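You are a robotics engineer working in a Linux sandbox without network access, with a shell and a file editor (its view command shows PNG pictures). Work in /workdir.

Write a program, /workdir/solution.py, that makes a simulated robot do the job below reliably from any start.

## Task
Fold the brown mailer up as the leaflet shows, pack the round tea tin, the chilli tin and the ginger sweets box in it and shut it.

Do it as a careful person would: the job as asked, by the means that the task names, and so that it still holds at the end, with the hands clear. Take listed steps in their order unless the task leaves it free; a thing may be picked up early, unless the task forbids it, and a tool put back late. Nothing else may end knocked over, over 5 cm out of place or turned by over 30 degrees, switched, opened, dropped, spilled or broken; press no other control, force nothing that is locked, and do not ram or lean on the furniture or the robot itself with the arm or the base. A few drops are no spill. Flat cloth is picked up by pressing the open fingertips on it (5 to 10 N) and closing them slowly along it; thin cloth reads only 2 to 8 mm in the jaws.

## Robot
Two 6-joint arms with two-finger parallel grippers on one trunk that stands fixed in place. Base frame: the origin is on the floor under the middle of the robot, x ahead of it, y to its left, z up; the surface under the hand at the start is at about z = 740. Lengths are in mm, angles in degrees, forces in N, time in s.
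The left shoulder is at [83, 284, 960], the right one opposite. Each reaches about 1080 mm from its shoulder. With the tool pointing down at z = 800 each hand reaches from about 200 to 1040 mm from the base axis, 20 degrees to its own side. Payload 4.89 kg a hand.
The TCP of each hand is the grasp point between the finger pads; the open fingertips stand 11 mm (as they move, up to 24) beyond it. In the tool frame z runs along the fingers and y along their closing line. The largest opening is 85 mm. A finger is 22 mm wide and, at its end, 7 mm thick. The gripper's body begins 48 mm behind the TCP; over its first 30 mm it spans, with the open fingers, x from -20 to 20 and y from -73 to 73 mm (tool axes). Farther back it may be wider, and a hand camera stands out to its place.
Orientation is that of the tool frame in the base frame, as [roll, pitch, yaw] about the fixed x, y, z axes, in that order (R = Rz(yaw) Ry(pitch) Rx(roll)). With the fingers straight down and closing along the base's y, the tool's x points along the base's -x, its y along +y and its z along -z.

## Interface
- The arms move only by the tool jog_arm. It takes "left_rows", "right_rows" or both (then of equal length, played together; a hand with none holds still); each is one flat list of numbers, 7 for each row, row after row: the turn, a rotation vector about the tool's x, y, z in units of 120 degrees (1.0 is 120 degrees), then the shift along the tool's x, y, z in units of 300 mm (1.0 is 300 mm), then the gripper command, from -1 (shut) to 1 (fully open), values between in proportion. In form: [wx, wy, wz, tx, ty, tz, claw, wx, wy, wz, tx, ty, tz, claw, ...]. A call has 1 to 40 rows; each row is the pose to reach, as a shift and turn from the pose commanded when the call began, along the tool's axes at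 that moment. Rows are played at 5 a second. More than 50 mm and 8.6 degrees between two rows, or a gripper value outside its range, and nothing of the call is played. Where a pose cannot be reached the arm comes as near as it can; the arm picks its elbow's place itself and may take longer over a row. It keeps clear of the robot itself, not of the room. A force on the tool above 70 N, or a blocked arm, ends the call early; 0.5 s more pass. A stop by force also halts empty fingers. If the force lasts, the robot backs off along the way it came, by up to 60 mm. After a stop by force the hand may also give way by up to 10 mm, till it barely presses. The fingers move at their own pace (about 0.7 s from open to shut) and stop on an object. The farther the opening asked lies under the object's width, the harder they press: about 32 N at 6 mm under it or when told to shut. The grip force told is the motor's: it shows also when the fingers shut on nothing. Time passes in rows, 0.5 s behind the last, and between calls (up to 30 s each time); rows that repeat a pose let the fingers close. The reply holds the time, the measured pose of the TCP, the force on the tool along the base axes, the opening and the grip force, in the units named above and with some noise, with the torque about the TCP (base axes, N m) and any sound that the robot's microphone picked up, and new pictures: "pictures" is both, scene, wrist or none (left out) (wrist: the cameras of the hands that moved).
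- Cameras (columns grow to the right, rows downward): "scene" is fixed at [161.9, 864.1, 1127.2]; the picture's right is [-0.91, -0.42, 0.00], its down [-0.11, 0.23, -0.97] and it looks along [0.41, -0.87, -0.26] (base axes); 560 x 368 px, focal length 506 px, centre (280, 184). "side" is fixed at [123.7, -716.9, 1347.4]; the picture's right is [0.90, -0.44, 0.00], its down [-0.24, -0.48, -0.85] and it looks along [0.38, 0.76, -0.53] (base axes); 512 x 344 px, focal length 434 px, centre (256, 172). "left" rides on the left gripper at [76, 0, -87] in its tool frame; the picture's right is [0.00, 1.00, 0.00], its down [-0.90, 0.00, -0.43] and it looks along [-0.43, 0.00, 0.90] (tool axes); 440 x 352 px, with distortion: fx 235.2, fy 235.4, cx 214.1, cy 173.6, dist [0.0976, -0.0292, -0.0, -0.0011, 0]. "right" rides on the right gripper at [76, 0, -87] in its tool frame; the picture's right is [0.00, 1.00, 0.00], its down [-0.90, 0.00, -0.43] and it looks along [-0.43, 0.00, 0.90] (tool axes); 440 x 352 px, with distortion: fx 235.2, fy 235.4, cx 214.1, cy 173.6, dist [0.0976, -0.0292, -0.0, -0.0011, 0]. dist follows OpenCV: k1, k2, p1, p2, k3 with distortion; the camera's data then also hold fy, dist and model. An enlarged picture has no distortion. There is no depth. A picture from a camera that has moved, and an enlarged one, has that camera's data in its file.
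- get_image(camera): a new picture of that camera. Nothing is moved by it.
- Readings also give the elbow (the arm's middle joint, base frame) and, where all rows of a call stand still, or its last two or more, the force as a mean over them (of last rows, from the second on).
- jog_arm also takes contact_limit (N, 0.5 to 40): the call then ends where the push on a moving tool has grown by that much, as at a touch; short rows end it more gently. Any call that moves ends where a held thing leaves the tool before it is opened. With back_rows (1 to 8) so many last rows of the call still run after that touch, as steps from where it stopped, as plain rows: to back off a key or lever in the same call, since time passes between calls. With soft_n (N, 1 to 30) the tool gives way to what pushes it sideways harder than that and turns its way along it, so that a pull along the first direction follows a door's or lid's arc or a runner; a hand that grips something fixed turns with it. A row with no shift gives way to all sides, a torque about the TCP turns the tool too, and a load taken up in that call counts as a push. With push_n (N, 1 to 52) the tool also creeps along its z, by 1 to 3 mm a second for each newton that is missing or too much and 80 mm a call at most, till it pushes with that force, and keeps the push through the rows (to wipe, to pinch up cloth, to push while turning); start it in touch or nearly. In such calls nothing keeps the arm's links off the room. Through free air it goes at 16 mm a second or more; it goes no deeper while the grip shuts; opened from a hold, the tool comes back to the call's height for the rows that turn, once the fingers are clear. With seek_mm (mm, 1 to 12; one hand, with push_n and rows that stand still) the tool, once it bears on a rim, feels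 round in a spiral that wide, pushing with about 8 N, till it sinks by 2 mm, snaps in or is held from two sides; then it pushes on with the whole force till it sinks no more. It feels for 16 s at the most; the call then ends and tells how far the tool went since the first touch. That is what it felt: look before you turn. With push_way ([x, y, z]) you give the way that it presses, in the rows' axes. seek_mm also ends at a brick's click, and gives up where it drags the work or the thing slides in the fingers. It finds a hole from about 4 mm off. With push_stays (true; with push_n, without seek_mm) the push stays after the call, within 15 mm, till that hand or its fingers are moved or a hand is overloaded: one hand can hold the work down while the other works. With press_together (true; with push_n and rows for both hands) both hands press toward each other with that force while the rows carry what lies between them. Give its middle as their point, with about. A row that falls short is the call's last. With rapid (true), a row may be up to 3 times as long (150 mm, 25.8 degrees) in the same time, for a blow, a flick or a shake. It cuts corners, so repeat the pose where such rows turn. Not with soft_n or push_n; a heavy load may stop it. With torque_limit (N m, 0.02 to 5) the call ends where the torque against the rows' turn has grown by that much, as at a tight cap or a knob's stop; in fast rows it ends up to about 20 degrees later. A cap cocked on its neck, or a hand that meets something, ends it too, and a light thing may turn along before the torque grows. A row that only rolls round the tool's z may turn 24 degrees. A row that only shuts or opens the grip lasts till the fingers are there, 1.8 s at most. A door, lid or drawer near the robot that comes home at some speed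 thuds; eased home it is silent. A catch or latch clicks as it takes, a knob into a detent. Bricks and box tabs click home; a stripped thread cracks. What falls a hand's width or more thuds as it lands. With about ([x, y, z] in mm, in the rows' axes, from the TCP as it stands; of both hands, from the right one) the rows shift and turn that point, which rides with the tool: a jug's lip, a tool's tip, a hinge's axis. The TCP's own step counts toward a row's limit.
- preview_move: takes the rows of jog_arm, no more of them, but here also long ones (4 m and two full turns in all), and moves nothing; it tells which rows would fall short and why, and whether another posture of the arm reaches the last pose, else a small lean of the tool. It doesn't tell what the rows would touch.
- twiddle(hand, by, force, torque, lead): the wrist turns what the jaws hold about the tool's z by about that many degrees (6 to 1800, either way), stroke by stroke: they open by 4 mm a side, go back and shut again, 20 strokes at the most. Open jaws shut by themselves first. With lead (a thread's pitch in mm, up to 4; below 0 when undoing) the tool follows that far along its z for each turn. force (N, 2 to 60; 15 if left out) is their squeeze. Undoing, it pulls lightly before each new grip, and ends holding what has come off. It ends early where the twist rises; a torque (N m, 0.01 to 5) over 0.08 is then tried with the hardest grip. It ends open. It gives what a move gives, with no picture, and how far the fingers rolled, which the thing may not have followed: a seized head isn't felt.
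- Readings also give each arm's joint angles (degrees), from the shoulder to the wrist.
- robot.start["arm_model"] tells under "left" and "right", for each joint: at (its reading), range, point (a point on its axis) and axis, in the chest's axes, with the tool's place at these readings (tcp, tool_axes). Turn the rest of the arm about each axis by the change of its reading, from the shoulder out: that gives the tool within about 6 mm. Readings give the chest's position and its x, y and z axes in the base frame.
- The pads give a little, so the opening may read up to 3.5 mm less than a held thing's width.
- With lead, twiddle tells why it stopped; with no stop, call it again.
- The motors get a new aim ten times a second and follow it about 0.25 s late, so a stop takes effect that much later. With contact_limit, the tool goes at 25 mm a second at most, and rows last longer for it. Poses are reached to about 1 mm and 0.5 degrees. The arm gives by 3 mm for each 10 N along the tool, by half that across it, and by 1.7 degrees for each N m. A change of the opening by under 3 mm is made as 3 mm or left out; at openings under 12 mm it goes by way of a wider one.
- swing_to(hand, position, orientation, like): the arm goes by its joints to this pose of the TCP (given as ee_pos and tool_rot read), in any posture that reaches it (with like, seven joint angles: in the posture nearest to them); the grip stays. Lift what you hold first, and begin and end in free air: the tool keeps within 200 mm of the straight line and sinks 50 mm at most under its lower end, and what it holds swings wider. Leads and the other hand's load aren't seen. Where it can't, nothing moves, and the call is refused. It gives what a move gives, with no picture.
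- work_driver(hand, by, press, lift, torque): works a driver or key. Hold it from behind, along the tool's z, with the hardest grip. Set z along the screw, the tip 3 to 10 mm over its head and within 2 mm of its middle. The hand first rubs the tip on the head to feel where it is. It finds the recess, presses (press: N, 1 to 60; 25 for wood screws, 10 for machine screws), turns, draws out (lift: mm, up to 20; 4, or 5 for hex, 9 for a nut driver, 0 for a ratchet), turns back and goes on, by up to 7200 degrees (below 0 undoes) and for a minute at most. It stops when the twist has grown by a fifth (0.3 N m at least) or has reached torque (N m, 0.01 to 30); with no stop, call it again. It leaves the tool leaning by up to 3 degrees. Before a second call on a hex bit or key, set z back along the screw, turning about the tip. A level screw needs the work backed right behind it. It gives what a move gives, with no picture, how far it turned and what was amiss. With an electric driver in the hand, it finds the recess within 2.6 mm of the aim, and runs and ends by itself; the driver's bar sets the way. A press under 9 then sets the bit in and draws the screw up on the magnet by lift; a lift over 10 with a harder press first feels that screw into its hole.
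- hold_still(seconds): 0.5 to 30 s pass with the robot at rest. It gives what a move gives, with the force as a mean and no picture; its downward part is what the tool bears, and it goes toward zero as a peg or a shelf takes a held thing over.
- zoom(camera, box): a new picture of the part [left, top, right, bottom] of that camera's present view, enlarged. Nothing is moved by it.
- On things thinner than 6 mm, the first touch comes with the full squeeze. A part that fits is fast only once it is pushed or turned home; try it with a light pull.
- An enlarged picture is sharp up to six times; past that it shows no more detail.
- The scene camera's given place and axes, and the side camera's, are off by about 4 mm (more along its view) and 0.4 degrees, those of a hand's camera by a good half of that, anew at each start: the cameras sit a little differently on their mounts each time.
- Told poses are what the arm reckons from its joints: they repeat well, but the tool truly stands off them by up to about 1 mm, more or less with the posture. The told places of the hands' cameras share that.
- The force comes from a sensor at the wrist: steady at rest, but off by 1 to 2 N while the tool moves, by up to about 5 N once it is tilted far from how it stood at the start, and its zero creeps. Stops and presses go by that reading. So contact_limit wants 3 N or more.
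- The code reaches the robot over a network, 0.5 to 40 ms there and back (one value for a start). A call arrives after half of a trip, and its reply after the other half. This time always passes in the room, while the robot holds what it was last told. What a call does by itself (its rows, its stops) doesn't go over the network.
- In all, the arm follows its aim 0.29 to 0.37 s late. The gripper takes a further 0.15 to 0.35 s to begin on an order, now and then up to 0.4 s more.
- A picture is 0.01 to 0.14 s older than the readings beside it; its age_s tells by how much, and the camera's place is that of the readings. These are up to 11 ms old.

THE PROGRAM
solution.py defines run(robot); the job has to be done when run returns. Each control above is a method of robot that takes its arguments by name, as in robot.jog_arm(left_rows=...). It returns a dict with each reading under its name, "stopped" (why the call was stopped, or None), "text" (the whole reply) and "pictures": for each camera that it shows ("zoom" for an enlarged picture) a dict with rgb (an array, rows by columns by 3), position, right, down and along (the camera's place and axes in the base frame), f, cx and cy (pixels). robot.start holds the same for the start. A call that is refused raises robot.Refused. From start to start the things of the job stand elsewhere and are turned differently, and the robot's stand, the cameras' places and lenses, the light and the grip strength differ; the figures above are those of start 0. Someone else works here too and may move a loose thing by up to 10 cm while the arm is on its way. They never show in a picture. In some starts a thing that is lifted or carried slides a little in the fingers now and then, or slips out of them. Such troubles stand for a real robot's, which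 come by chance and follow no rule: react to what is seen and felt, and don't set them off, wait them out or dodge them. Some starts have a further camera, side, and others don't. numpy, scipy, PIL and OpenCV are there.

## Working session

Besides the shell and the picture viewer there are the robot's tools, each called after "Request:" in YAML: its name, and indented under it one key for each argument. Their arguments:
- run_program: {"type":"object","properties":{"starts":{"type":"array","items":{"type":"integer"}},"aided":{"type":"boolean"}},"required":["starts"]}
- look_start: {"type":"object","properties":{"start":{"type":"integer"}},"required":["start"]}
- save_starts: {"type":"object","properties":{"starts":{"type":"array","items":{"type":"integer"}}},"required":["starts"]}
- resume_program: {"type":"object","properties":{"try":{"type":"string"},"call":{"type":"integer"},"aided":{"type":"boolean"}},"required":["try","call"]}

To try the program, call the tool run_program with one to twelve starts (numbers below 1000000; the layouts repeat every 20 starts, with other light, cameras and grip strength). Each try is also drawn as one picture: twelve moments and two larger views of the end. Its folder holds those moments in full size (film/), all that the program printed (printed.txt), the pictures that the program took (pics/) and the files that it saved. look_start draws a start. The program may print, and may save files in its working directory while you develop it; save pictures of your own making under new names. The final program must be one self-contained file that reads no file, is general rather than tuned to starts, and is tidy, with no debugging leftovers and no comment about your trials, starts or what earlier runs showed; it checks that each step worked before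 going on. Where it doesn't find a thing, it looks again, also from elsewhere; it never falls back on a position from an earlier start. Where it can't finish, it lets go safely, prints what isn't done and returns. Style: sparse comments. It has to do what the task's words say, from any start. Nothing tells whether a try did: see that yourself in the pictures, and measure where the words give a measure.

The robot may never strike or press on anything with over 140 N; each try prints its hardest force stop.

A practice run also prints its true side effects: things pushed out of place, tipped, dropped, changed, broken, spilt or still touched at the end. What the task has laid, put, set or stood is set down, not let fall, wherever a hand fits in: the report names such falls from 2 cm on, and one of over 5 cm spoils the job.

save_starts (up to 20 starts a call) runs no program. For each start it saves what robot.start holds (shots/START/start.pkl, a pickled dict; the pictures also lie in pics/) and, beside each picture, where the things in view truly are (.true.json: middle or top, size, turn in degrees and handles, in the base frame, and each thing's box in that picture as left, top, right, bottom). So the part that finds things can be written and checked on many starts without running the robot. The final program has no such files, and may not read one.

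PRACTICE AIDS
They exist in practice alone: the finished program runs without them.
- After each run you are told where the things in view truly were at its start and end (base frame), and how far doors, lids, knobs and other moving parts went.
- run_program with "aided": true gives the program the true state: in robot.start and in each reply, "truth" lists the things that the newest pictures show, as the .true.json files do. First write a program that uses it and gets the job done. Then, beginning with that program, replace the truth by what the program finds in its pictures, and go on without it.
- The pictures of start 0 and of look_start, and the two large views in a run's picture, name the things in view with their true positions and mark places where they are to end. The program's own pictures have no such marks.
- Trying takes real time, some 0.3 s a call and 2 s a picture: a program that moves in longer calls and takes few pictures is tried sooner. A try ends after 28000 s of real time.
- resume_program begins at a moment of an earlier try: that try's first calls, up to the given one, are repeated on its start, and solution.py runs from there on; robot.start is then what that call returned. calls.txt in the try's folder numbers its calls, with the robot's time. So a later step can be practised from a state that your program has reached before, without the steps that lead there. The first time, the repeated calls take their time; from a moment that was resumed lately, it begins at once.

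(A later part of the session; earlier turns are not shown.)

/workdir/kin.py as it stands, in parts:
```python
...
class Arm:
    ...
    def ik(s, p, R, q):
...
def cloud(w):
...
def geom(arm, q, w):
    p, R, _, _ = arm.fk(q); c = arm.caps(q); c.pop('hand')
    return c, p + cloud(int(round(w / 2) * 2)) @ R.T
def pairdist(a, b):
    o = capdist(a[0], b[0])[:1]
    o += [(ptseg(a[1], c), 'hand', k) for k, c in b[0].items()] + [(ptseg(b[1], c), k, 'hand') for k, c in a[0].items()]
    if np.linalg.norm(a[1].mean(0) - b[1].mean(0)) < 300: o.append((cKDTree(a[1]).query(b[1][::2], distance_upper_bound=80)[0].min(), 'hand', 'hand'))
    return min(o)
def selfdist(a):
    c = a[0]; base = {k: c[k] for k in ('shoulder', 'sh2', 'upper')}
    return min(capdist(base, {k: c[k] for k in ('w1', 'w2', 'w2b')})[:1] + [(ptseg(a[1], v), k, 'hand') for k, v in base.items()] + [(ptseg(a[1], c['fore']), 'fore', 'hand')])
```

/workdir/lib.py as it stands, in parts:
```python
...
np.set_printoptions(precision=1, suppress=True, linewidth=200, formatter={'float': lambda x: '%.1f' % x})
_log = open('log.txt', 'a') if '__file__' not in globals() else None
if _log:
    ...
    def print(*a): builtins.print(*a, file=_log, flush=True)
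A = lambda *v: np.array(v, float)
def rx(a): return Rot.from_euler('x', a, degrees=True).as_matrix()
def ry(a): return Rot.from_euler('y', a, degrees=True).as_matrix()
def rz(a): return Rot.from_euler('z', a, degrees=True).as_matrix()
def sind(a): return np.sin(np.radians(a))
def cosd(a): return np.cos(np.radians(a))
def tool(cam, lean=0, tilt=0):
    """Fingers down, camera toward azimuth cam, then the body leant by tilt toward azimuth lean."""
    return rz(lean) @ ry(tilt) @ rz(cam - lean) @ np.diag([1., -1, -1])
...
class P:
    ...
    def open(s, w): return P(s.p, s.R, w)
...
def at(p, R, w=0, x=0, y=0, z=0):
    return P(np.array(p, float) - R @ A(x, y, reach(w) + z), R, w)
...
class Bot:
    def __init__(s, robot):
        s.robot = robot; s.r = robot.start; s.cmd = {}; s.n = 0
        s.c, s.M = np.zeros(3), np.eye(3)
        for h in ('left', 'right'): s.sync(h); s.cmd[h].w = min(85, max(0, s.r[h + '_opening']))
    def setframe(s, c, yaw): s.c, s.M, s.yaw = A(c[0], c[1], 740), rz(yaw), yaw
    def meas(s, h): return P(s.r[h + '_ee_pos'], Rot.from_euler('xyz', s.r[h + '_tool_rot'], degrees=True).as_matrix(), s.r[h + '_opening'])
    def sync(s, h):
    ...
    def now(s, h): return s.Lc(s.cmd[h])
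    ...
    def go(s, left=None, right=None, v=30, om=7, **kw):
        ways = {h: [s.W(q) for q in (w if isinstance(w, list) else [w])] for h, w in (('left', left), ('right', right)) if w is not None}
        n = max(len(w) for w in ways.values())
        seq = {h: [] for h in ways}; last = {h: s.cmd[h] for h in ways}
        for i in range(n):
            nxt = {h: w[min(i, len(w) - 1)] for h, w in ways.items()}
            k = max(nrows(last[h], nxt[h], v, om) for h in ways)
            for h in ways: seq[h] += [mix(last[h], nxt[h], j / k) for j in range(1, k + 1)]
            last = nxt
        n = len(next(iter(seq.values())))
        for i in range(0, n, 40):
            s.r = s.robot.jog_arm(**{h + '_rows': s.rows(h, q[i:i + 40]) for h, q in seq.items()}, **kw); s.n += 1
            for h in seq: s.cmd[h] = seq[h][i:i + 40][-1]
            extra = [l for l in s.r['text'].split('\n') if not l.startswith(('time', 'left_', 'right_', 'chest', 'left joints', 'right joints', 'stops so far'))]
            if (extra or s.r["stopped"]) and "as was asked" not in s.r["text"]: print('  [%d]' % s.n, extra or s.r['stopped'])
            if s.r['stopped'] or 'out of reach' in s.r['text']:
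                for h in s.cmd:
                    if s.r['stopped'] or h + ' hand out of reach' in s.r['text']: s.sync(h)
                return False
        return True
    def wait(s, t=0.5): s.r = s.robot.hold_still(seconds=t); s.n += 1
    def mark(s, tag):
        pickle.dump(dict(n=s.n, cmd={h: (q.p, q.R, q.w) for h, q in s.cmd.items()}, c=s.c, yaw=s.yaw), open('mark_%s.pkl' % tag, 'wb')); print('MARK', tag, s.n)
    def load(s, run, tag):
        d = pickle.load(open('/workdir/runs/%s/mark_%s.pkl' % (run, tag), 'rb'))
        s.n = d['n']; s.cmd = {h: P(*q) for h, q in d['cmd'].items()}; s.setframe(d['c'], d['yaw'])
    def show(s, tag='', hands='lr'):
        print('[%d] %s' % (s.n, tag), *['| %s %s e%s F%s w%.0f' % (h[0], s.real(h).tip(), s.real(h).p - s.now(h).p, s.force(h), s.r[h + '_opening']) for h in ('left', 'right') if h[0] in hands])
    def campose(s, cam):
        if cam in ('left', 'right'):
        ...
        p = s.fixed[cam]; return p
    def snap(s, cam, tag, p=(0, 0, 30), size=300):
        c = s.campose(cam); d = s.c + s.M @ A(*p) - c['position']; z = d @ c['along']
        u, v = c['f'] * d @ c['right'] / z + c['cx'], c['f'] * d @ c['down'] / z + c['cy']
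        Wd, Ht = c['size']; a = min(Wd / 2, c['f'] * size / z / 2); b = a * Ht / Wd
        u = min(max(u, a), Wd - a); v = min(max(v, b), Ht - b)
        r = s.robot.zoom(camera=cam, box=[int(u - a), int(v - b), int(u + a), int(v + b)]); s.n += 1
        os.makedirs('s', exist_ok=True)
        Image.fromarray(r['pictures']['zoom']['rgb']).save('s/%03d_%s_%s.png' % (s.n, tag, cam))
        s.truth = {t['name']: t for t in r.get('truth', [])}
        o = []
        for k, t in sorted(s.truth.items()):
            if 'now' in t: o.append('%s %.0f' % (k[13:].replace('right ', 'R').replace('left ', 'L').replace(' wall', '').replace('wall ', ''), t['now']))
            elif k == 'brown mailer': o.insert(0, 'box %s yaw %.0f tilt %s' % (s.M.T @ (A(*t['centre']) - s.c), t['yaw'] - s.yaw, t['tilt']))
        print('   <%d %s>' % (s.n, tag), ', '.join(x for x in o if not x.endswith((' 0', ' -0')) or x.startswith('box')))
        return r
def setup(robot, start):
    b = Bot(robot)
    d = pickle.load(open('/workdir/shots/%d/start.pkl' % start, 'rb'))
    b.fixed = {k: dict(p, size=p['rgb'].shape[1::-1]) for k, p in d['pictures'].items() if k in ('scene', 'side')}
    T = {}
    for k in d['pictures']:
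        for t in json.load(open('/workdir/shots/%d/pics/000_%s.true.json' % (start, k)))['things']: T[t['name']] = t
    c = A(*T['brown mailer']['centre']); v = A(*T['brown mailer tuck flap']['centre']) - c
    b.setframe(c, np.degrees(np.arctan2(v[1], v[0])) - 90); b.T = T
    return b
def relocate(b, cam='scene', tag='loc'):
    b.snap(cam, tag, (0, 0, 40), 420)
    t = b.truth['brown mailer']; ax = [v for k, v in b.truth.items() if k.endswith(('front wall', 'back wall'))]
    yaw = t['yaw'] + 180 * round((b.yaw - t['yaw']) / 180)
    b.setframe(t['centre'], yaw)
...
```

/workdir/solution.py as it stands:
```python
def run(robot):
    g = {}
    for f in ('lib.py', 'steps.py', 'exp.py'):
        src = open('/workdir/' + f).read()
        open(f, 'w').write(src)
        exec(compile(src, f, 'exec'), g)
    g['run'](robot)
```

View /workdir/v/m.png

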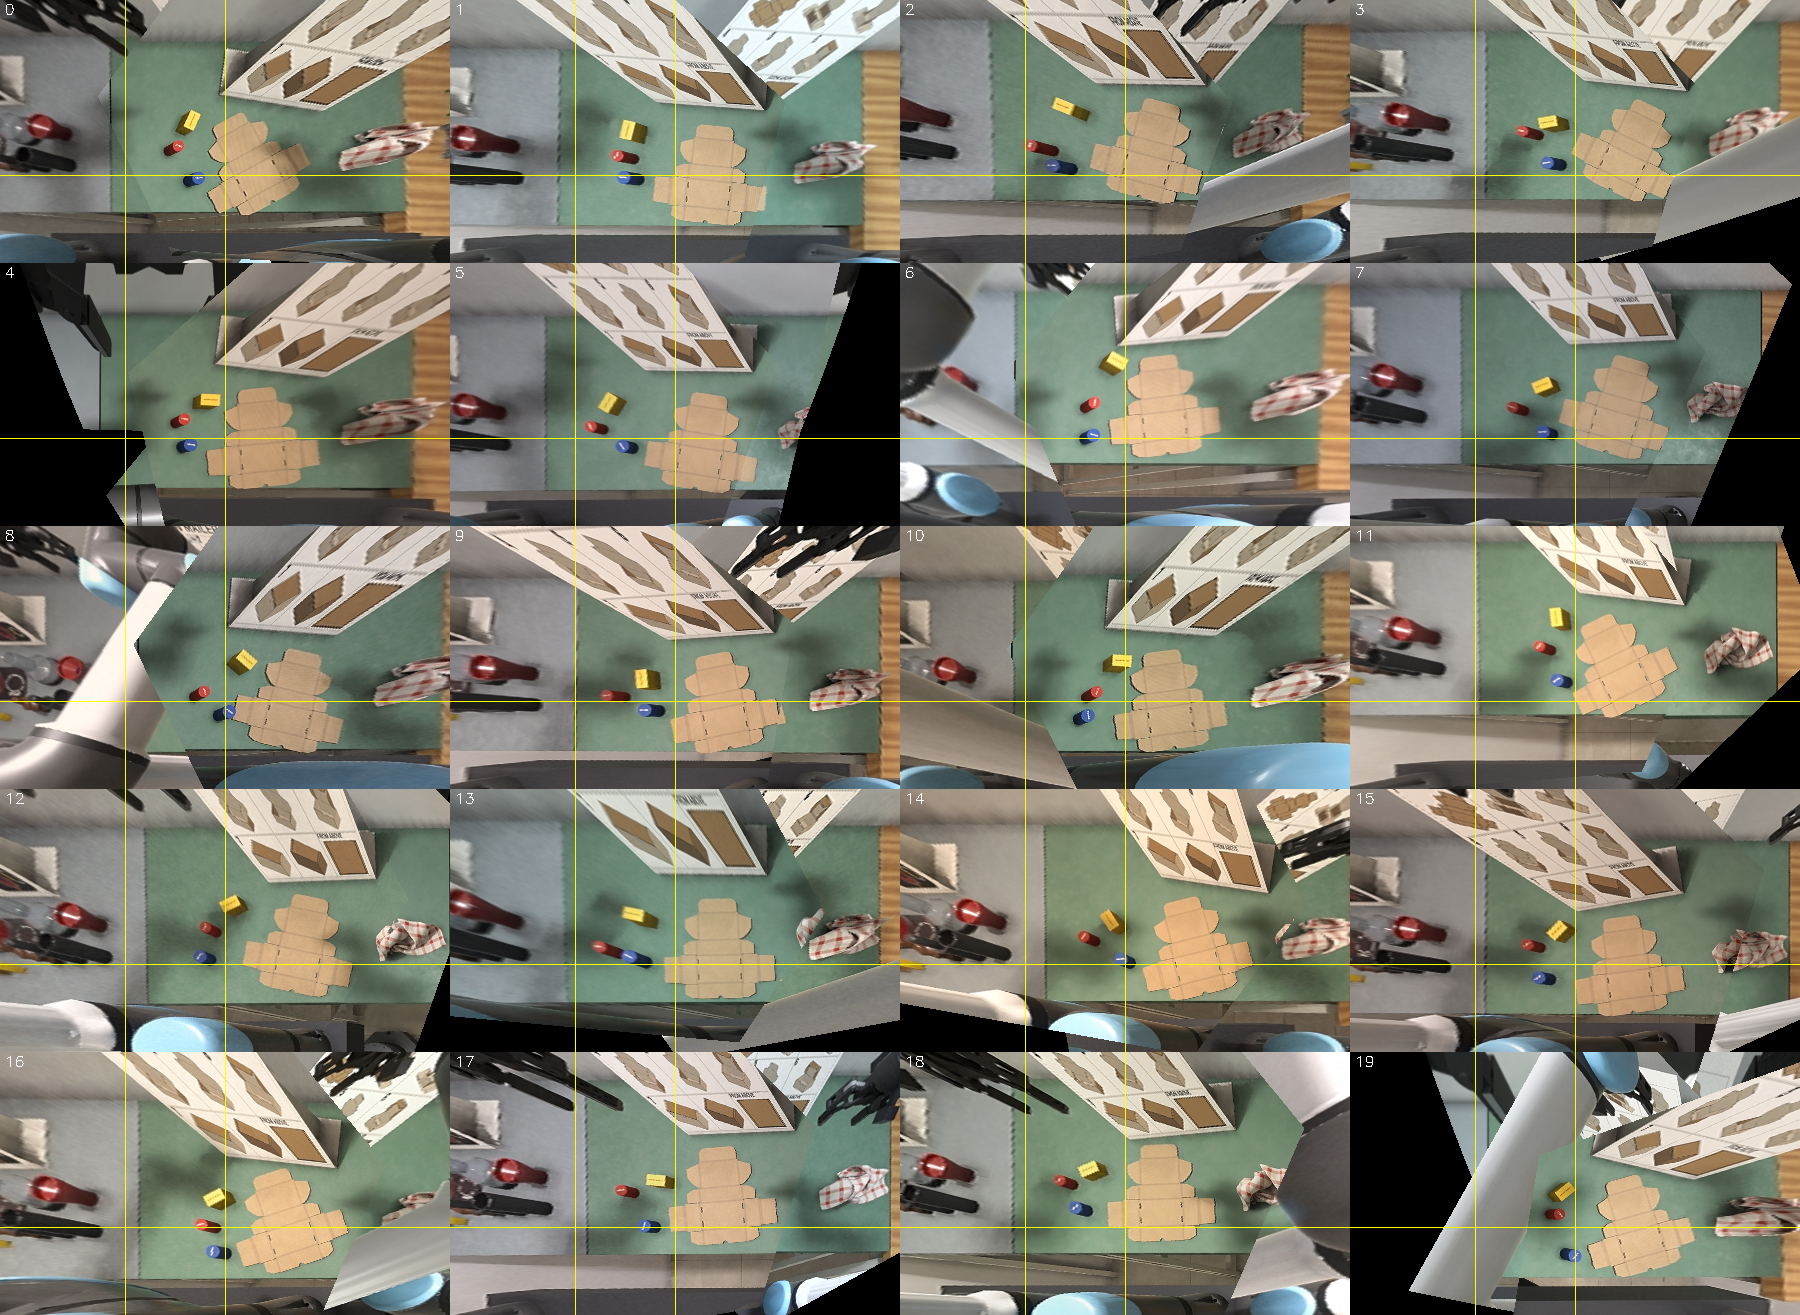

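```bash
cd /workdir && cat > model.py <<'E'
import numpy as np, pickle, cv2
from scipy.spatial.transform import Rotation as Rot
from kin import *
from lay import truth, frame
def _m(p, s): return [(s * x, y) for x, y in p]
def rect(x0, x1, y0, y1): return [(x0, y0), (x1, y0), (x1, y1), (x0, y1)]
EAR = [(85, 57), (134.7, 57), (134.7, 94.7), (110, 108.7), (85, 110.7)]
PAN = {'base': (None, None, None, rect(-88, 88, -54, 54)),
       'front': ('base', (0, -54), (-1, 0), rect(-85, 85, -112.7, -54)), 'back': ('base', (0, 54), (1, 0), rect(-85, 85, 54, 113)),
       'lid': ('back', (0, 113), (1, 0), rect(-77, 77, 113, 217.3)), 'flap': ('lid', (0, 217.3), (1, 0), [(-72.3, 217.3), (72.3, 217.3), (72.3, 255), (60, 270), (-60, 270), (-72.3, 255)])}
for n, s in (('R', 1), ('L', -1)):
    PAN[n + 'fe'] = ('front', (s * 85, 0), (0, -s), [(s * x, -y) for x, y in EAR]); PAN[n + 'be'] = ('back', (s * 85, 0), (0, -s), _m(EAR, s))
    PAN[n + 'wing'] = ('lid', (s * 77, 0), (0, -s), _m([(77, 116), (105, 130), (126.7, 160), (126.7, 193.5), (77, 210.5)], s))
    PAN[n + 'out'] = ('base', (s * 88, 0), (0, -s), _m(rect(88, 147.3, -55.3, 55.3), s)); PAN[n + 'top'] = (n + 'out', (s * 147.3, 0), (0, -s), _m(rect(147.3, 154, -52, 52), s))
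    PAN[n + 'in'] = (n + 'top', (s * 154, 0), (0, -s), _m([(154, -51), (212, -48.3), (212, 48.3), (154, 51)], s))
def poses(a):
    T = {'base': (np.eye(3), np.zeros(3))}
    for k, (par, p, ax, _) in PAN.items():
        if par is None: continue
        R = Rot.from_rotvec(np.array([*ax, 0.]) * np.radians(a.get(k, 0))).as_matrix(); p = np.array([*p, 1.5]); R0, t0 = T[par]
        T[k] = (R0 @ R, t0 + R0 @ (p - R @ p))
    return T
def polyd(U, poly):
    a = np.array(poly, float); b = np.roll(a, -1, 0); v = b - a; d = U[:, None] - a
    k = np.clip((d * v).sum(-1) / (v * v).sum(-1), 0, 1); dist = np.linalg.norm(d - k[..., None] * v, axis=-1).min(1)
    cr = v[:, 0] * d[..., 1] - v[:, 1] * d[..., 0]
    return np.where((cr >= 0).all(1) | (cr <= 0).all(1), 0, dist)
def clear(q, a, skip=(), lim=12):
    X = q.p + cloud(int(round(q.w / 2) * 2)) @ q.R.T; o = {'table': X[:, 2].min()}
    for k, (R, t) in poses(a).items():
        if k in skip: continue
        U = (X - t) @ R; m = np.abs(U[:, 2] - 1.5) < lim + 2
        if m.any(): o[k] = np.hypot(polyd(U[m, :2], PAN[k][3]), U[m, 2] - 1.5).min() - 1.5
    return {k: round(float(v), 1) for k, v in o.items() if v < lim}
def draw(items, out='/workdir/v/m.png', k=1.3):
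    rows = []
    for qs, a in items:
        views = []
        for ax in (((1, 0, 0), (0, 0, 1)), ((0, 1, 0), (0, 0, 1)), ((1, 0, 0), (0, 1, 0))):
            im = np.full((int(300 * k), int(450 * k), 3), 255, np.uint8); B = np.array(ax, float); o = (225, 280 if ax[1][2] else 150)
            px = lambda X: ((X @ B.T * (1, -1) + o) * k).astype(np.int32)
            for q in qs:
                for p in px(q.p + cloud(int(round(q.w / 2) * 2)) @ q.R.T): cv2.circle(im, tuple(p), 1, (120, 120, 120))
            for n, (R, t) in poses(a).items(): cv2.polylines(im, [px(np.c_[PAN[n][3], np.full(len(PAN[n][3]), 1.5)] @ R.T + t)], True, (0, 80, 200), 1)
            views.append(im)
        rows.append(np.hstack(views))
    cv2.imwrite(out, np.vstack(rows))
class Mock:
    class Refused(Exception): pass
    def __init__(s, start, leaf=None, every=2):
        s.start = d = pickle.load(open('/workdir/shots/%d/start.pkl' % start, 'rb')); s.arm = {h: Arm(d, h) for h in ('left', 'right')}
        s.q = {h: a.q0.copy() for h, a in s.arm.items()}; s.w = {h: 85 for h in s.q}; s.tag = ''; s.worst = {}; s.t = 0; s.every = every
        s.cmd = {h: (np.array(d[h + '_ee_pos']), Rot.from_euler('xyz', d[h + '_tool_rot'], degrees=True).as_matrix()) for h in s.q}
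        s.leaf = leaf; s.g = {h: geom(s.arm[h], s.q[h], 85) for h in s.q}
    def note(s, k, v, what=''):
        w = s.worst.setdefault(s.tag, {})
        if k not in w or v < w[k][0]: w[k] = (v, what)
    def reply(s):
        r = dict(stopped=None, text='', time=s.t)
        for h, (p, R) in s.cmd.items():
            r.update({h + '_ee_pos': p, h + '_tool_rot': Rot.from_matrix(R).as_euler('xyz', degrees=True), h + '_opening': max(s.w[h], 3), h + '_force': [0, 0, 0], h + '_moment': [0, 0, 0], h + '_finger_force': 30, h + '_joint angles': list(np.insert(s.q[h], 2, 0))})
        return r
    def hold_still(s, seconds): s.t += seconds; return s.reply()
    def jog_arm(s, left_rows=None, right_rows=None, **kw):
        rows = {h: np.reshape(r, (-1, 7)) for h, r in (('left', left_rows), ('right', right_rows)) if r is not None}; c0 = dict(s.cmd); n = len(next(iter(rows.values())))
        for i in range(n):
            for h, r in rows.items():
                p, R = c0[h]; s.cmd[h] = (p + R @ r[i, 3:6] * 300, R @ Rot.from_rotvec(r[i, :3] * 120, degrees=True).as_matrix()); s.w[h] = (r[i, 6] + 1) * 42.5
            if i % s.every and i < n - 1: continue
            for h in rows:
                q0 = s.q[h]; s.q[h], e = s.arm[h].ik(*s.cmd[h], q0); q = s.q[h]; s.g[h] = g = geom(s.arm[h], q, s.w[h]); rng = s.arm[h].rng
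                s.note('ik', -e, h[0]); m = np.minimum(q - rng[:, 0], rng[:, 1] - q); s.note('lim', m.min(), h[0] + str(m.argmin()))
                s.note('elb', q[2], h[0]); s.note('w2', min(abs(q[4]), 180 - abs(q[4])), h[0])
                d = selfdist(g); s.note('self', d[0], h[0] + ':' + d[1] + '/' + d[2])
                caps = np.vstack([np.c_[np.linspace(c[0], c[1], 5), np.full(5, c[2])] for k, c in g[0].items() if k in ('w1', 'w2', 'w2b', 'fore')] + [np.c_[g[1][::3], np.zeros(len(g[1][::3]))]])
                s.note('trunk', (np.hypot(caps[:, 0], caps[:, 1]) - caps[:, 3]).min(), h[0]); s.note('table', (caps[:, 2] - caps[:, 3])[:20].min() - 740, h[0])
                if s.leaf is not None:
                    u, z = caps[:, 0] - s.leaf, caps[:, 2] - 740; t = np.clip(u * .454 + z * .891, 0, 297)
                    s.note('leaf', (np.hypot(u - t * .454, z - t * .891) * np.where((u * .891 - z * .454 > 0) & (t < 297), -1, 1) - caps[:, 3]).min(), h[0])
            d = pairdist(s.g['left'], s.g['right']); s.note('pair', d[0], d[1] + '/' + d[2])
        s.t += n * .2 + .5
        return s.reply()
    def report(s, all=False):
        LIM = dict(ik=-1, lim=8, elb=25, w2=20, self=50, trunk=170, table=30, leaf=25, pair=45)
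        for tag, w in s.worst.items():
            o = ['%s %.0f %s' % (k, *v) for k, v in w.items() if v[0] < LIM[k] or all and k in ('pair', 'trunk', 'leaf')]
            if o: print('   %-10s' % tag, ' | '.join(o))
E
cat > t5.py <<'E'
import pickle,numpy as np
from kin import *
d=pickle.load(open('shots/18/start.pkl','rb'))
for h in ('left','right'): print(Arm(d,h).rng.tolist(), Arm(d,h).q0)
E
python3 t5.py; grep -n "drag\|F\[" runs/0*/log.txt | grep -i drag | head; grep -il drag runs/*/*.py runs/*/printed.txt
```

```text
[[-170.0, 170.0], [-95.0, 112.0], [2.0, 164.0], [-66.0, 273.0], [-170.0, 170.0], [-175.0, 175.0]] [  3.59   7.68  94.67 102.39  90.03   3.63]
[[-170.0, 170.0], [-95.0, 112.0], [2.0, 164.0], [-66.0, 273.0], [-170.0, 170.0], [-175.0, 175.0]] [  1.34   5.39 107.2  112.61  89.98   1.35]
runs/016_start18/log.txt:31:[38] drag | l [0.1 17.7 3.6] e[0.0 0.0 0.0] F[0.1 1.2 2.4] w70 | r [80.2 276.5 182.1] e[0.0 0.0 0.0] F[0.2 -0.3 -0.1] w0
runs/016_start18/log.txt:32:   <39 drag> box [1.6 17.0 1.0] yaw -0 tilt 0, lid 16
runs/016_start18/log.txt:33:   <41 drag> box [1.6 17.0 1.0] yaw -0 tilt 0, lid 16
runs/016_start18/exp.py
```

```bash
cd /workdir && python3 - <<'E'
s=open('lib.py').read()
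s=s.replace("_log = open('log.txt', 'a') if '__file__' not in globals() else None","MOCK = globals().get('MOCK', False)\n_log = open('log.txt', 'a') if not MOCK else None")
s=s.replace("    def mark(s, tag):\n","    def stage(s, tag):\n        if MOCK: s.robot.tag = tag\n        else: print('--', tag, 't=%.0f' % s.r['time'])\n    def mark(s, tag):\n        if MOCK: return\n")
s=s.replace("    def show(s, tag='', hands='lr'):\n","    def show(s, tag='', hands='lr'):\n        if MOCK: return\n")
s=s.replace("size=300):\n","size=300):\n        if MOCK: return\n")
s=s.replace("def relocate(b, cam='scene', tag='loc'):\n","def relocate(b, cam='scene', tag='loc'):\n    if MOCK: return\n")
open('lib.py','w').write(s)
E
cat > steps.py <<'E'
HAND = {1: 'right', -1: 'left'}
OUT = {1: 0, -1: 180}
def up(q, z): return q + A(0, 0, z)
def home(s): return at((s * 230, -10, 190), tool(OUT[s], OUT[s], 15), 0)
def wall_grip(a, f, w=0, pre=0, yh=56):
    d = a + f
    return at((35, yh - (108 - pre) * cosd(a) - 34 * cosd(d), 1.5 + (108 - pre) * sind(a) + 34 * sind(d)), tool(0, 90, d - 90), w)
def back_wall(b, top=140, hold=30):
    b.stage('pin')
    H = lambda z: at((10, 92, z), tool(180, 90, 35), 0, y=6.5)
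    F = lambda y, z: at((22, y, z), tool(0), 0, y=-6.5)
    b.go(left=[H(90), H(14)], right=[F(-120, 120), F(-120, 12)])
    b.go(left=H(-5), right=F(-118, -0.3), v=5)
    R = 166.7
    def arc(a, out=0):
        r = R - np.interp(a, [0, 8, 25, 50, 80], [2.5, 3.5, 4.5, 6, 14]) + out
        return F(54 - r * cosd(a), -0.3 + r * sind(a))
    b.stage('lift')
    b.go(right=[arc(0)] * 2, v=3); b.show('pre')
    b.go(right=[arc(a) for a in np.arange(2, 81, 3)], v=15); b.show('up')
    b.go(right=[arc(a, np.interp(a, [25, 35, 70], [25, 8, 0])) for a in np.arange(74, 24, -6)])
    b.snap('scene', 'rest', (0, 0, 80), 400)
    b.stage('regrasp')
    G = lambda y, z, w: at((35, y, z), tool(0), w, y=w / 2)
    b.go(right=[F(-120, 125), G(-104, 125, 85), G(-104, 120, 85), G(-104, 115, 85), G(-102, 72, 85)])
    b.go(right=[G(56 - R * cosd(a), R * sind(a) - 24, np.interp(a, [40, 70], [85, 25])) for a in np.arange(36, 73, 4)])
    b.go(right=[wall_grip(70, 20, 20)] + [wall_grip(70, 20)] * 4); b.show('grasp')
    b.go(right=[wall_grip(76, 16, pre=1.5), wall_grip(82, 12, pre=3), wall_grip(88, 9, pre=4.5), wall_grip(92, 8, pre=4.5)]); b.show('92')
    b.snap('scene', 'g92', (0, 0, 80), 400)
    b.stage('unpin')
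    b.go(left=[H(20), H(40) + A(-60, 40, 0), H(150) + A(-240, 60, 0), up(home(-1), 30)]); b.show('unpinned')
    b.stage('over')
    K = lambda a: wall_grip(a, np.interp(a, [92, 120], [8, 0]), pre=np.interp(a, [92, 140], [4.5, 3]))
    for a in (100, 110, 120, 130, top): b.go(right=[K(a - 5), K(a), K(a)]); b.show('a %d' % a, 'r')
    b.snap('scene', 'over', (0, 0, 80), 400)
    if hold: b.wait(hold); b.show('held', 'r')
    b.go(right=[wall_grip(a, 3, pre=np.interp(a, [90, 110, 140], [-4, 0, 3])) for a in np.arange(top - 6, 74, -6)]); b.show('back', 'r')
    b.snap('scene', 'ret', (0, 0, 80), 400)
    b.stage('lay')
    b.go(right=[wall_grip(a, np.interp(a, [0, 70], [90, 5]), pre=np.interp(a, [0, 20, 55, 70], [0, 1, 1, -2])) for a in np.arange(70, -1, -5)]); b.show('flat', 'r')
    b.go(right=[wall_grip(0, 90, yh=54)] * 2); b.show('flat', 'r')
    b.snap('scene', 'flat', (0, 0, 80), 400)
def press(b, s, p, lean=30, z=-5):
    H = lambda z: at((p[0], p[1], z), tool(OUT[s], OUT[s], lean), 0, x=11)
    b.go(**{HAND[s]: [H(110), H(14)]}); b.go(**{HAND[s]: H(z)}, v=5)
def unpress(b, s):
    q = b.now(HAND[s]); b.go(**{HAND[s]: [up(q, 20), up(q, 115)]})
def front_wall(b, top=138, hold=30):
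    b.stage('front')
    press(b, -1, (-120, 0), 20)
    Q = lambda a, r=46, w=24: at((35, -54 - r * cosd(a) - 1.5 * sind(a), 1.5 + r * sind(a) - 1.5 * cosd(a)), tool(0), w, y=w / 2)
    b.go(right=[wall_grip(0, 90, 24, yh=54)] * 3 + [Q(80)])
    for a in (100, 120, 130, top): b.go(right=[Q(a - 10), Q(a - 5), Q(a), Q(a)]); b.show('f %d' % a)
    b.snap('scene', 'fover', (0, 0, 60), 400)
    if hold: b.wait(hold); b.show('held')
    b.go(right=[Q(a) for a in np.arange(top - 8, 75, -8)] + [up(Q(78), 60)])
    unpress(b, -1)
    b.snap('scene', 'walls', (0, 0, 60), 400)
E
cat > mock.py <<'E'
import sys
MOCK=True
exec(open('lib.py').read()); exec(open('steps.py').read()); exec(open('exp.py').read())
from model import *
for arg in sys.argv[1:]:
    x,y,yaw,gap=map(float,arg.split(',')); m=Mock(18,leaf=x+gap); b=Bot(m); b.setframe((x,y),yaw)
    b.stage('home'); b.go(left=home(-1),right=home(1)); m.worst={}
    whole(b); print(arg,'t=%.0f'%m.t); m.report()
E
cat > exp.py <<'E'
def whole(b):
    back_wall(b); b.mark('back'); front_wall(b); b.mark('walls')
E
time python3 mock.py 460,-147,-88,325 360,-60,-90,310 360,-120,-90,310 360,-60,-64,330 360,-60,-116,330 480,-60,-90,325
```

```text
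  [1] ['']
  [2] ['']
  [3] ['']
  [4] ['']
  [5] ['']
  [6] ['']
  [7] ['']
  [8] ['']
  [9] ['']
  [10] ['']
  [11] ['']
  [12] ['']
  [13] ['']
  [14] ['']
  [15] ['']
  [16] ['']
  [18] ['']
  [19] ['']
  [20] ['']
  [21] ['']
  [22] ['']
  [23] ['']
  [24] ['']
  [25] ['']
  [26] ['']
  [27] ['']
  [29] ['']
  [30] ['']
460,-147,-88,325 t=116
   regrasp    pair 20 w2/hand
   unpin      pair 14 hand/hand
  [1] ['']
  [2] ['']
  [3] ['']
  [4] ['']
  [5] ['']
  [6] ['']
  [7] ['']
  [8] ['']
  [9] ['']
  [10] ['']
  [11] ['']
  [12] ['']
  [13] ['']
  [14] ['']
  [15] ['']
  [16] ['']
  [18] ['']
  [19] ['']
  [20] ['']
  [21] ['']
  [22] ['']
  [23] ['']
  [24] ['']
  [25] ['']
  [26] ['']
  [27] ['']
  [29] ['']
  [30] ['']
360,-60,-90,310 t=116
   regrasp    pair 16 w2/hand
   unpin      pair 14 hand/hand
   over       leaf 20 r
  [1] ['']
  [2] ['']
  [3] ['']
  [4] ['']
  [5] ['']
  [6] ['']
  [7] ['']
  [8] ['']
  [9] ['']
  [10] ['']
  [11] ['']
  [12] ['']
  [13] ['']
  [14] ['']
  [15] ['']
  [16] ['']
  [18] ['']
  [19] ['']
  [20] ['']
  [21] ['']
  [22] ['']
  [23] ['']
  [24] ['']
  [25] ['']
  [26] ['']
  [27] ['']
  [29] ['']
  [30] ['']
360,-120,-90,310 t=116
   regrasp    pair 21 w2/hand
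   unpin      pair 14 hand/hand
   over       leaf 20 r
  [1] ['']
  [2] ['']
  [3] ['']
  [4] ['']
  [5] ['']
  [6] ['']
  [7] ['']
  [8] ['']
  [9] ['']
  [10] ['']
  [11] ['']
  [12] ['']
  [13] ['']
  [14] ['']
  [15] ['']
  [16] ['']
  [18] ['']
  [19] ['']
  [20] ['']
  [21] ['']
  [22] ['']
  [23] ['']
  [24] ['']
  [25] ['']
  [26] ['']
  [27] ['']
  [29] ['']
  [30] ['']
360,-60,-64,330 t=117
   regrasp    pair 35 hand/hand
   unpin      pair 14 hand/hand
  [1] ['']
  [2] ['']
  [3] ['']
  [4] ['']
  [5] ['']
  [6] ['']
  [7] ['']
  [8] ['']
  [9] ['']
  [10] ['']
  [11] ['']
  [12] ['']
  [13] ['']
  [14] ['']
  [15] ['']
  [16] ['']
  [18] ['']
  [19] ['']
  [20] ['']
  [21] ['']
  [22] ['']
  [23] ['']
  [24] ['']
  [25] ['']
  [26] ['']
  [27] ['']
  [29] ['']
  [30] ['']
360,-60,-116,330 t=117
   pin        trunk 154 r
   lift       trunk 158 r | pair 42 w2/hand
   regrasp    trunk 157 r | pair -5 w2/hand
   unpin      pair -5 w2/hand
  [1] ['']
  [2] ['']
  [3] ['']
  [4] ['']
  [5] ['']
  [6] ['']
  [7] ['']
  [8] ['']
  [9] ['']
  [10] ['']
  [11] ['']
  [12] ['']
  [13] ['']
  [14] ['']
  [15] ['']
  [16] ['']
  [18] ['']
  [19] ['']
  [20] ['']
  [21] ['']
  [22] ['']
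  [23] ['']
  [24] ['']
  [25] ['']
  [26] ['']
  [27] ['']
  [29] ['']
  [30] ['']
480,-60,-90,325 t=116
   regrasp    pair 10 w2/hand
   unpin      pair 14 w2/hand
real	0m6.113s
user	0m6.110s
sys	0m0.095s
```

```bash
cd /workdir && sed -i 's/if (extra or s.r\["stopped"\]) and/if not MOCK and (extra or s.r["stopped"]) and/' lib.py && cat > t6.py <<'E'
MOCK=True
exec(open('lib.py').read()); exec(open('steps.py').read())
from model import *
d=pickle.load(open('shots/18/start.pkl','rb')); L,Rr=Arm(d,'left'),Arm(d,'right')
def g(arm,q,c,yaw):
    M=rz(yaw); j,e=arm.ik(A(*c,740)+M@q.p,M@q.R,arm.q0); return geom(arm,j,q.w),j,e
F = lambda y, z: at((22, y, z), tool(0), 0, y=-6.5)
rp=[F(-118,0),F(28,150),wall_grip(70,20,25),wall_grip(92,8,pre=4.5)]
for lean,tilt,cam in [(90,35,180),(90,50,180),(110,45,200),(120,45,210),(135,45,225),(135,55,225),(120,55,210),(135,35,135),(120,35,120),(150,55,240)]:
    o=[]; R=tool(cam,lean,tilt); H=at((10,95,-2),R,0,y=6.5)
    for c,yaw in [((360,-60),-90),((360,-60),-116),((360,-60),-64),((480,-60),-90),((480,-60),-116),((480,-120),-116)]:
        gl,jl,e=g(L,H,c,yaw); o.append('%.0f%s'%(min(pairdist(gl,g(Rr,q,c,yaw)[0])[0] for q in rp),'!' if e>1 or jl[2]<22 else ''))
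    X=H.p+cloud(0)@R.T
    print(lean,tilt,cam,o,'minY',X[X[:,2]<170][:,1].min().round(),'minz far',X[cloud(0)[:,2]<0][:,2].min().round())
E
python3 t6.py
```

```text
90 35 180 ['18', '-1', '34', '13', '-5', '-5!'] minY 83.0 minz far 14.0
90 50 180 ['54', '42', '53', '53', '-1!', '-8!'] minY 87.0 minz far 9.0
110 45 200 ['49', '49', '49', '49', '30', '36!'] minY 83.0 minz far 11.0
120 45 210 ['50', '50', '50', '50', '50', '50!'] minY 82.0 minz far 11.0
135 45 225 ['50', '50', '50', '50', '50', '50'] minY 68.0 minz far 11.0
135 55 225 ['68', '68', '68', '68', '68', '68'] minY 79.0 minz far 3.0
120 55 210 ['68', '68', '68', '68', '24!', '49!'] minY 83.0 minz far 3.0
135 35 135 ['48', '48', '48', '48', '45', '48'] minY 75.0 minz far 13.0
120 35 120 ['47', '30', '47', '47', '23', '28'] minY 81.0 minz far 13.0
150 55 240 ['66', '66', '66', '66', '66', '66'] minY 47.0 minz far 3.0
```

```bash
cd /workdir && sed -i 's/H = lambda z: at((10, 92, z), tool(180, 90, 35), 0, y=6.5)/H = lambda z: at((10, 95, z), tool(225, 135, 44), 0, y=6.5)/; s/H(40) + A(-60, 40, 0), H(150) + A(-240, 60, 0)/H(40) + A(-40, 30, 0), H(150) + A(-160, 30, 0)/' steps.py && cat >> steps.py <<'E'
TIP = np.array([(i * x, j * y, z) for x, y, z in ((11, 6.5, 0), (7, 13, -6.5)) for i in (1, -1) for j in (1, -1)])
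def poke(c, n, R):
    """Shut fingers whose foremost corner along n lies in the plane through c, their lowest corner at c's height."""
    k = TIP @ R.T
    return at(A(*c) - n * (k @ n).max() - A(0, 0, k[:, 2].min()), R)
def ear_pose(s, t, e, r=33):
    d, n = A(s * cosd(e), -t * sind(e), 0), A(-s * sind(e), -t * cosd(e), 0)
    az = np.interp(e, [50, 140], [0, -50]) if t > 0 else 0
    tilt = np.interp(e, [60, 140], [35, 28]) if t > 0 else 15
    return poke(A(s * 85, t * 55, 9) + r * d - 1.5 * n, n, tool(OUT[s], OUT[s] + s * az, tilt))
def ears(b, s, top=165):
    h = HAND[s]
    for t in (1, -1):
        b.stage('ear%+d%+d' % (s, t))
        q = ear_pose(s, t, -15); away = q + A(s * 60, 0, 80) if t > 0 else up(q, 75)
        b.go(**{h: [away, q]})
        b.go(**{h: [ear_pose(s, t, e) for e in np.arange(-5, top, 10)] + [ear_pose(s, t, top)] * 3}); b.show('ear')
        b.snap('scene', 'ear', (s * 60, 0, 30), 300)
        q = ear_pose(s, t, 65)
        b.go(**{h: [ear_pose(s, t, e) for e in np.arange(top - 15, 65, -15)] + [q, q + A(s * 50, 0, 75)]})
        b.snap('scene', 'earrel', (s * 60, 0, 30), 300)
def u2(a): return A(cosd(a), sind(a))
def chain(al, be, r):
    return A(88, 1.5) + 59.3 * u2(al) + 6.7 * u2((al + be) / 2) + r * u2(be) + 1.5 * u2(be - 90)
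def roll_pose(s, al, be, r, w=47):
    k = np.array([(-13, 6.5), (-6.5, 0), (0, 0)]); n = u2(be + 90); c = chain(al, be, r)
    p = c - A(-3, 0) - n * ((k - (-3, 0)) @ n).max()
    return at((s * p[0], -4, p[1]), tool(270), w, y=s * w / 2)
def lift_side(b, s, top=70, pre=4.5):
    h = HAND[s]; b.stage('side%+d' % s)
    F = lambda x, z: at((s * x, 0, z), tool(270), 0, y=s * 6.5)
    b.go(**{h: [F(219, 90), F(219, 12)]}); b.go(**{h: F(215, -0.3)}, v=5)
    arc = lambda a, out=0: F(88 + (123 - pre + out) * cosd(a), -0.3 + (123 - pre + out) * sind(a))
    b.go(**{h: [arc(0, 1.5)] * 2}, v=3); b.show('pre')
    for a in (6, 15, 30, 50, top): b.go(**{h: [arc(x) for x in np.arange(a - 5 if a < 20 else a - 15, a + .1, 2.5)] + [arc(a)]}, v=10); b.show('s %d' % a)
    b.snap('scene', 'sup', (s * 100, 0, 50), 350)
    b.go(**{h: [arc(a, np.interp(a, [20, 35, top], [22, 8, 0])) for a in np.arange(top - 6, 20, -6)]})
    b.snap('scene', 'srest', (s * 100, 0, 50), 350)
def roll(b, s):
    h = HAND[s]; b.stage('roll%+d' % s)
    b.go(**{h: [roll_pose(s, 20, 25, 45) + A(s * 22, 0, 0)] * 4})
    b.go(**{h: [roll_pose(s, a, a + 8, 42) for a in np.arange(24, 85, 6)] + [roll_pose(s, 86, 98, 42)] * 2}); b.show('upright')
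    b.snap('scene', 'upright', (s * 70, 0, 50), 300)
    for be in (130, 160, 190):
        b.go(**{h: [roll_pose(s, 88, x, 40) for x in np.arange(be - 25, be + 1, 5)] + [roll_pose(s, 88, be, 40)]}); b.show('be %d' % be)
        b.snap('scene', 'be%d' % be, (s * 70, 0, 50), 300)
    D = lambda z, w=47: at((s * 91, -4, z), tool(270), w, y=-s * w / 2)
    for z in (45, 30, 16):
        b.go(**{h: [D(z)] * 2}, v=8); b.show('z %d' % z); b.snap('scene', 'z%d' % z, (s * 70, 0, 50), 300)
    b.mark('down%+d' % s)
    for w in (38, 29, 20, 14, 8, 0):
        b.go(**{h: [D(16, w)] * 3}); b.show('w %d' % w)
    b.snap('scene', 'pinch', (s * 70, 0, 50), 300)
E
cat > exp.py <<'E'
def whole(b):
    back_wall(b); b.mark('back'); front_wall(b); b.mark('walls')
    relocate(b)
    b.stage('hold'); press(b, 1, (35, -8)); b.go(left=home(-1)); ears(b, -1); unpress(b, 1); b.go(right=home(1)); b.mark('lears')
    b.stage('hold'); press(b, -1, (-35, -8)); ears(b, 1); b.mark('rears')
    lift_side(b, 1); b.mark('rlift'); roll(b, 1)
E
python3 mock.py 460,-147,-88,325 360,-60,-90,310 360,-120,-90,310  480,-60,-90,325
cat > t7.py <<'E'
MOCK=True
exec(open('lib.py').read()); exec(open('steps.py').read())
from model import *
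for t,n in ((1,'Rbe'),(-1,'Rfe')):
    for e in (-15,0,30,60,90,120,150,165):
        a=dict(front=86,back=87); a[n]=max(e,0)
        if t<0: a['Rbe']=88
        print(n,e,clear(ear_pose(1,t,e),a))
a=dict(front=86,back=87,Rbe=88,Rfe=88,Lbe=88,Lfe=88)
print(clear(at((-35,-8,3), tool(180,180,30), 0, x=11),a))
for al,be in ((30,38),(60,68),(86,98),(88,130),(88,160),(88,190)):
    a.update(Rout=al,Rtop=(be-al)/2,Rin=(be-al)/2); print(al,be,clear(roll_pose(1,al,be,41),a))
E
python3 t7.py
```

```text
460,-147,-88,325 t=203
   unpin      pair 38 hand/hand
   roll+1     pair 34 hand/hand
360,-60,-90,310 t=203
   unpin      pair 38 hand/hand
   over       leaf 20 r
   ear+1+1    lim 7 r2
   ear+1-1    lim 6 r2 | self 45 r:upper/w2
   roll+1     pair 34 hand/hand
360,-120,-90,310 t=203
   unpin      pair 38 hand/hand
   over       leaf 20 r
   ear+1+1    lim 2 r2 | self 23 r:sh2/w2
   ear+1-1    lim 1 r2 | self 12 r:upper/w2
   roll+1     pair 34 hand/hand
480,-60,-90,325 t=203
   unpin      pair 38 hand/hand
   roll+1     pair 34 hand/hand
Rbe -15 {'table': 9.0, 'Rbe': 7.5, 'Rwing': 3.5}
Rbe 0 {'table': 9.0, 'Rbe': -1.2, 'Rwing': 8.5, 'Rout': 9.2}
Rbe 30 {'table': 9.0, 'Rbe': -0.2, 'Rwing': 10.7, 'Rout': 6.0}
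Rbe 60 {'table': 9.0, 'Rbe': -0.0, 'Rout': 6.0}
Rbe 90 {'table': 9.0, 'Rbe': 0.0, 'Rwing': 1.9, 'Rout': 6.0}
Rbe 120 {'table': 9.0, 'base': 6.1, 'front': 11.0, 'Rfe': 7.0, 'Rbe': 0.0, 'Rwing': 6.7, 'Rout': 6.0}
Rbe 150 {'table': 9.0, 'base': 6.0, 'front': 5.1, 'lid': 5.7, 'Rfe': 4.7, 'Rbe': 0.3, 'Rwing': 3.4}
Rbe 165 {'table': 9.0, 'base': 6.0, 'front': 8.5, 'back': 8.2, 'lid': -1.5, 'Rfe': 8.5, 'Rbe': 0.3, 'Rwing': -1.5}
Rfe -15 {'table': 9.0, 'Rfe': 0.4}
Rfe 0 {'table': 9.0, 'Rfe': -1.5, 'Rout': 9.2}
Rfe 30 {'table': 9.0, 'Rfe': -0.2, 'Rout': 6.0}
Rfe 60 {'table': 9.0, 'Rfe': 0.1, 'Rout': 6.0}
Rfe 90 {'table': 9.0, 'base': 10.9, 'front': 11.4, 'Rfe': 0.0, 'Rout': 6.0}
Rfe 120 {'table': 9.0, 'base': 6.7, 'front': 6.1, 'Rfe': -0.1, 'Rbe': 8.7, 'Rout': 6.0}
Rfe 150 {'table': 9.0, 'base': 6.0, 'front': -0.9, 'Rfe': -1.2, 'Rbe': 7.3}
Rfe 165 {'table': 9.0, 'base': 6.0, 'front': -1.5, 'Rfe': -1.2, 'Rbe': 11.6}
{'table': 3.0, 'base': 0.0, 'front': 1.6, 'lid': 3.4, 'Lfe': 8.8, 'Lbe': 11.9, 'Lwing': 3.2}
30 38 {'Rin': -1.1}
60 68 {'Rin': -1.1}
86 98 {'Rin': -0.5}
88 130 {'Rin': -0.3}
88 160 {'Rin': -0.0}
88 190 {'lid': 11.2, 'flap': 11.1, 'Rfe': 11.5, 'Rout': 3.2, 'Rtop': 3.2, 'Rin': 0.3}
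```

```bash
cd /workdir && python3 - <<'E'
s=open('steps.py').read()
s=s.replace("""    az = np.interp(e, [50, 140], [0, -50]) if t > 0 else 0
    tilt = np.interp(e, [60, 140], [35, 28]) if t > 0 else 15
    return poke(A(s * 85, t * 55, 9) + r * d - 1.5 * n, n, tool(OUT[s], OUT[s] + s * az, tilt))""",
"""    R = rx(np.interp(e, [10, 100], [0, 16])) @ ry(s * np.interp(e, [20, 130], [42, 8])) if t > 0 else rx(np.interp(e, [60, 150], [0, -5])) @ ry(s * 8)
    return poke(A(s * 85, t * 55, 9) + r * d - 1.5 * n, n, R @ tool(270))""")
s=s.replace("np.interp(a, [92, 120], [8, 0])","np.interp(a, [92, 130], [8, -8])").replace("wall_grip(a, 3, pre","wall_grip(a, np.interp(a, [110, 130], [3, -8]), pre")
open('steps.py','w').write(s)
E
cat > t7.py <<'E'
MOCK=True
exec(open('lib.py').read()); exec(open('steps.py').read())
from model import *
for t,n in ((1,'Rbe'),(-1,'Rfe')):
    for e in (-15,0,15,30,60,90,120,150,165):
        a=dict(front=86,back=87); a[n]=max(e,0)
        if t<0: a['Rbe']=88
        print(n,e,clear(ear_pose(1,t,e),a))
a=dict(front=86,back=87,Rbe=88,Rfe=88,Lbe=88,Lfe=88)
for lean in (15,20,25):
  for X,Y in ((-40,-15),(-50,-15),(-50,-20)): print(lean,X,Y,clear(at((X,Y,3), tool(180,180,lean), 0, x=11),a))
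E
python3 t7.py
```

```text
Rbe -15 {'table': 9.0, 'Rbe': 2.4, 'Rwing': 0.8, 'Rout': 11.1}
Rbe 0 {'table': 9.0, 'Rbe': -1.0, 'Rwing': 2.9, 'Rout': 6.1}
Rbe 15 {'table': 9.0, 'Rbe': 0.2, 'Rwing': 4.5, 'Rout': 6.0}
Rbe 30 {'table': 9.0, 'Rbe': 0.2, 'Rwing': -0.3, 'Rout': 6.0}
Rbe 60 {'table': 9.0, 'Rbe': -0.1, 'Rout': 6.0}
Rbe 90 {'table': 9.0, 'base': 10.6, 'Rbe': 0.0, 'Rwing': 10.7, 'Rout': 6.0}
Rbe 120 {'table': 9.0, 'base': 6.0, 'Rbe': 0.1, 'Rout': 6.1}
Rbe 150 {'table': 9.0, 'base': 6.0, 'lid': 10.6, 'Rbe': -0.2, 'Rwing': 9.8}
Rbe 165 {'table': 9.0, 'base': 6.0, 'back': 8.6, 'lid': 3.2, 'Rbe': -0.2, 'Rwing': 2.7}
Rfe -15 {'table': 9.0, 'front': 5.7, 'Rfe': -1.5, 'Rout': 11.5}
Rfe 0 {'table': 9.0, 'front': 8.7, 'Rfe': -1.5, 'Rout': 6.1}
Rfe 15 {'table': 9.0, 'front': 10.3, 'Rfe': -0.8, 'Rout': 6.0}
Rfe 30 {'table': 9.0, 'front': 10.4, 'Rfe': -0.4, 'Rout': 6.0}
Rfe 60 {'table': 9.0, 'front': 10.4, 'Rfe': -0.6, 'Rout': 6.0}
Rfe 90 {'table': 9.0, 'base': 8.6, 'Rfe': -1.5, 'Rbe': 10.1, 'Rout': 6.0}
Rfe 120 {'table': 9.0, 'base': 6.0, 'Rfe': 0.1, 'Rbe': 5.3, 'Rout': 6.0}
Rfe 150 {'table': 9.0, 'base': 6.0, 'Rfe': -1.5, 'Rbe': 10.6}
Rfe 165 {'table': 9.0, 'base': 6.0, 'front': 6.4, 'Rfe': -0.6}
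15 -40 -15 {'table': 3.0, 'base': 0.0, 'front': 1.9, 'lid': 10.6}
15 -50 -15 {'table': 3.0, 'base': 0.0, 'front': 1.9, 'lid': 10.6, 'Lfe': 10.7, 'Lwing': 10.7}
15 -50 -20 {'table': 3.0, 'base': 0.0, 'front': -0.6, 'Lfe': 10.4}
20 -40 -15 {'table': 3.0, 'base': 0.0, 'front': 0.8, 'lid': 10.5, 'Lwing': 11.2}
20 -50 -15 {'table': 3.0, 'base': 0.0, 'front': 0.8, 'lid': 10.7, 'Lfe': 5.5, 'Lbe': 11.1, 'Lwing': 10.5}
20 -50 -20 {'table': 3.0, 'base': 0.0, 'front': -0.5, 'Lfe': 5.1}
25 -40 -15 {'table': 3.0, 'base': 0.0, 'front': -1.2, 'lid': 10.4, 'Lfe': 8.7, 'Lwing': 10.3}
25 -50 -15 {'table': 3.0, 'base': 0.0, 'front': -1.2, 'lid': 10.7, 'Lfe': 0.6, 'Lbe': 5.7, 'Lwing': 10.3}
25 -50 -20 {'table': 3.0, 'base': 0.0, 'front': -0.8, 'Lfe': 0.4, 'Lbe': 7.2}
```

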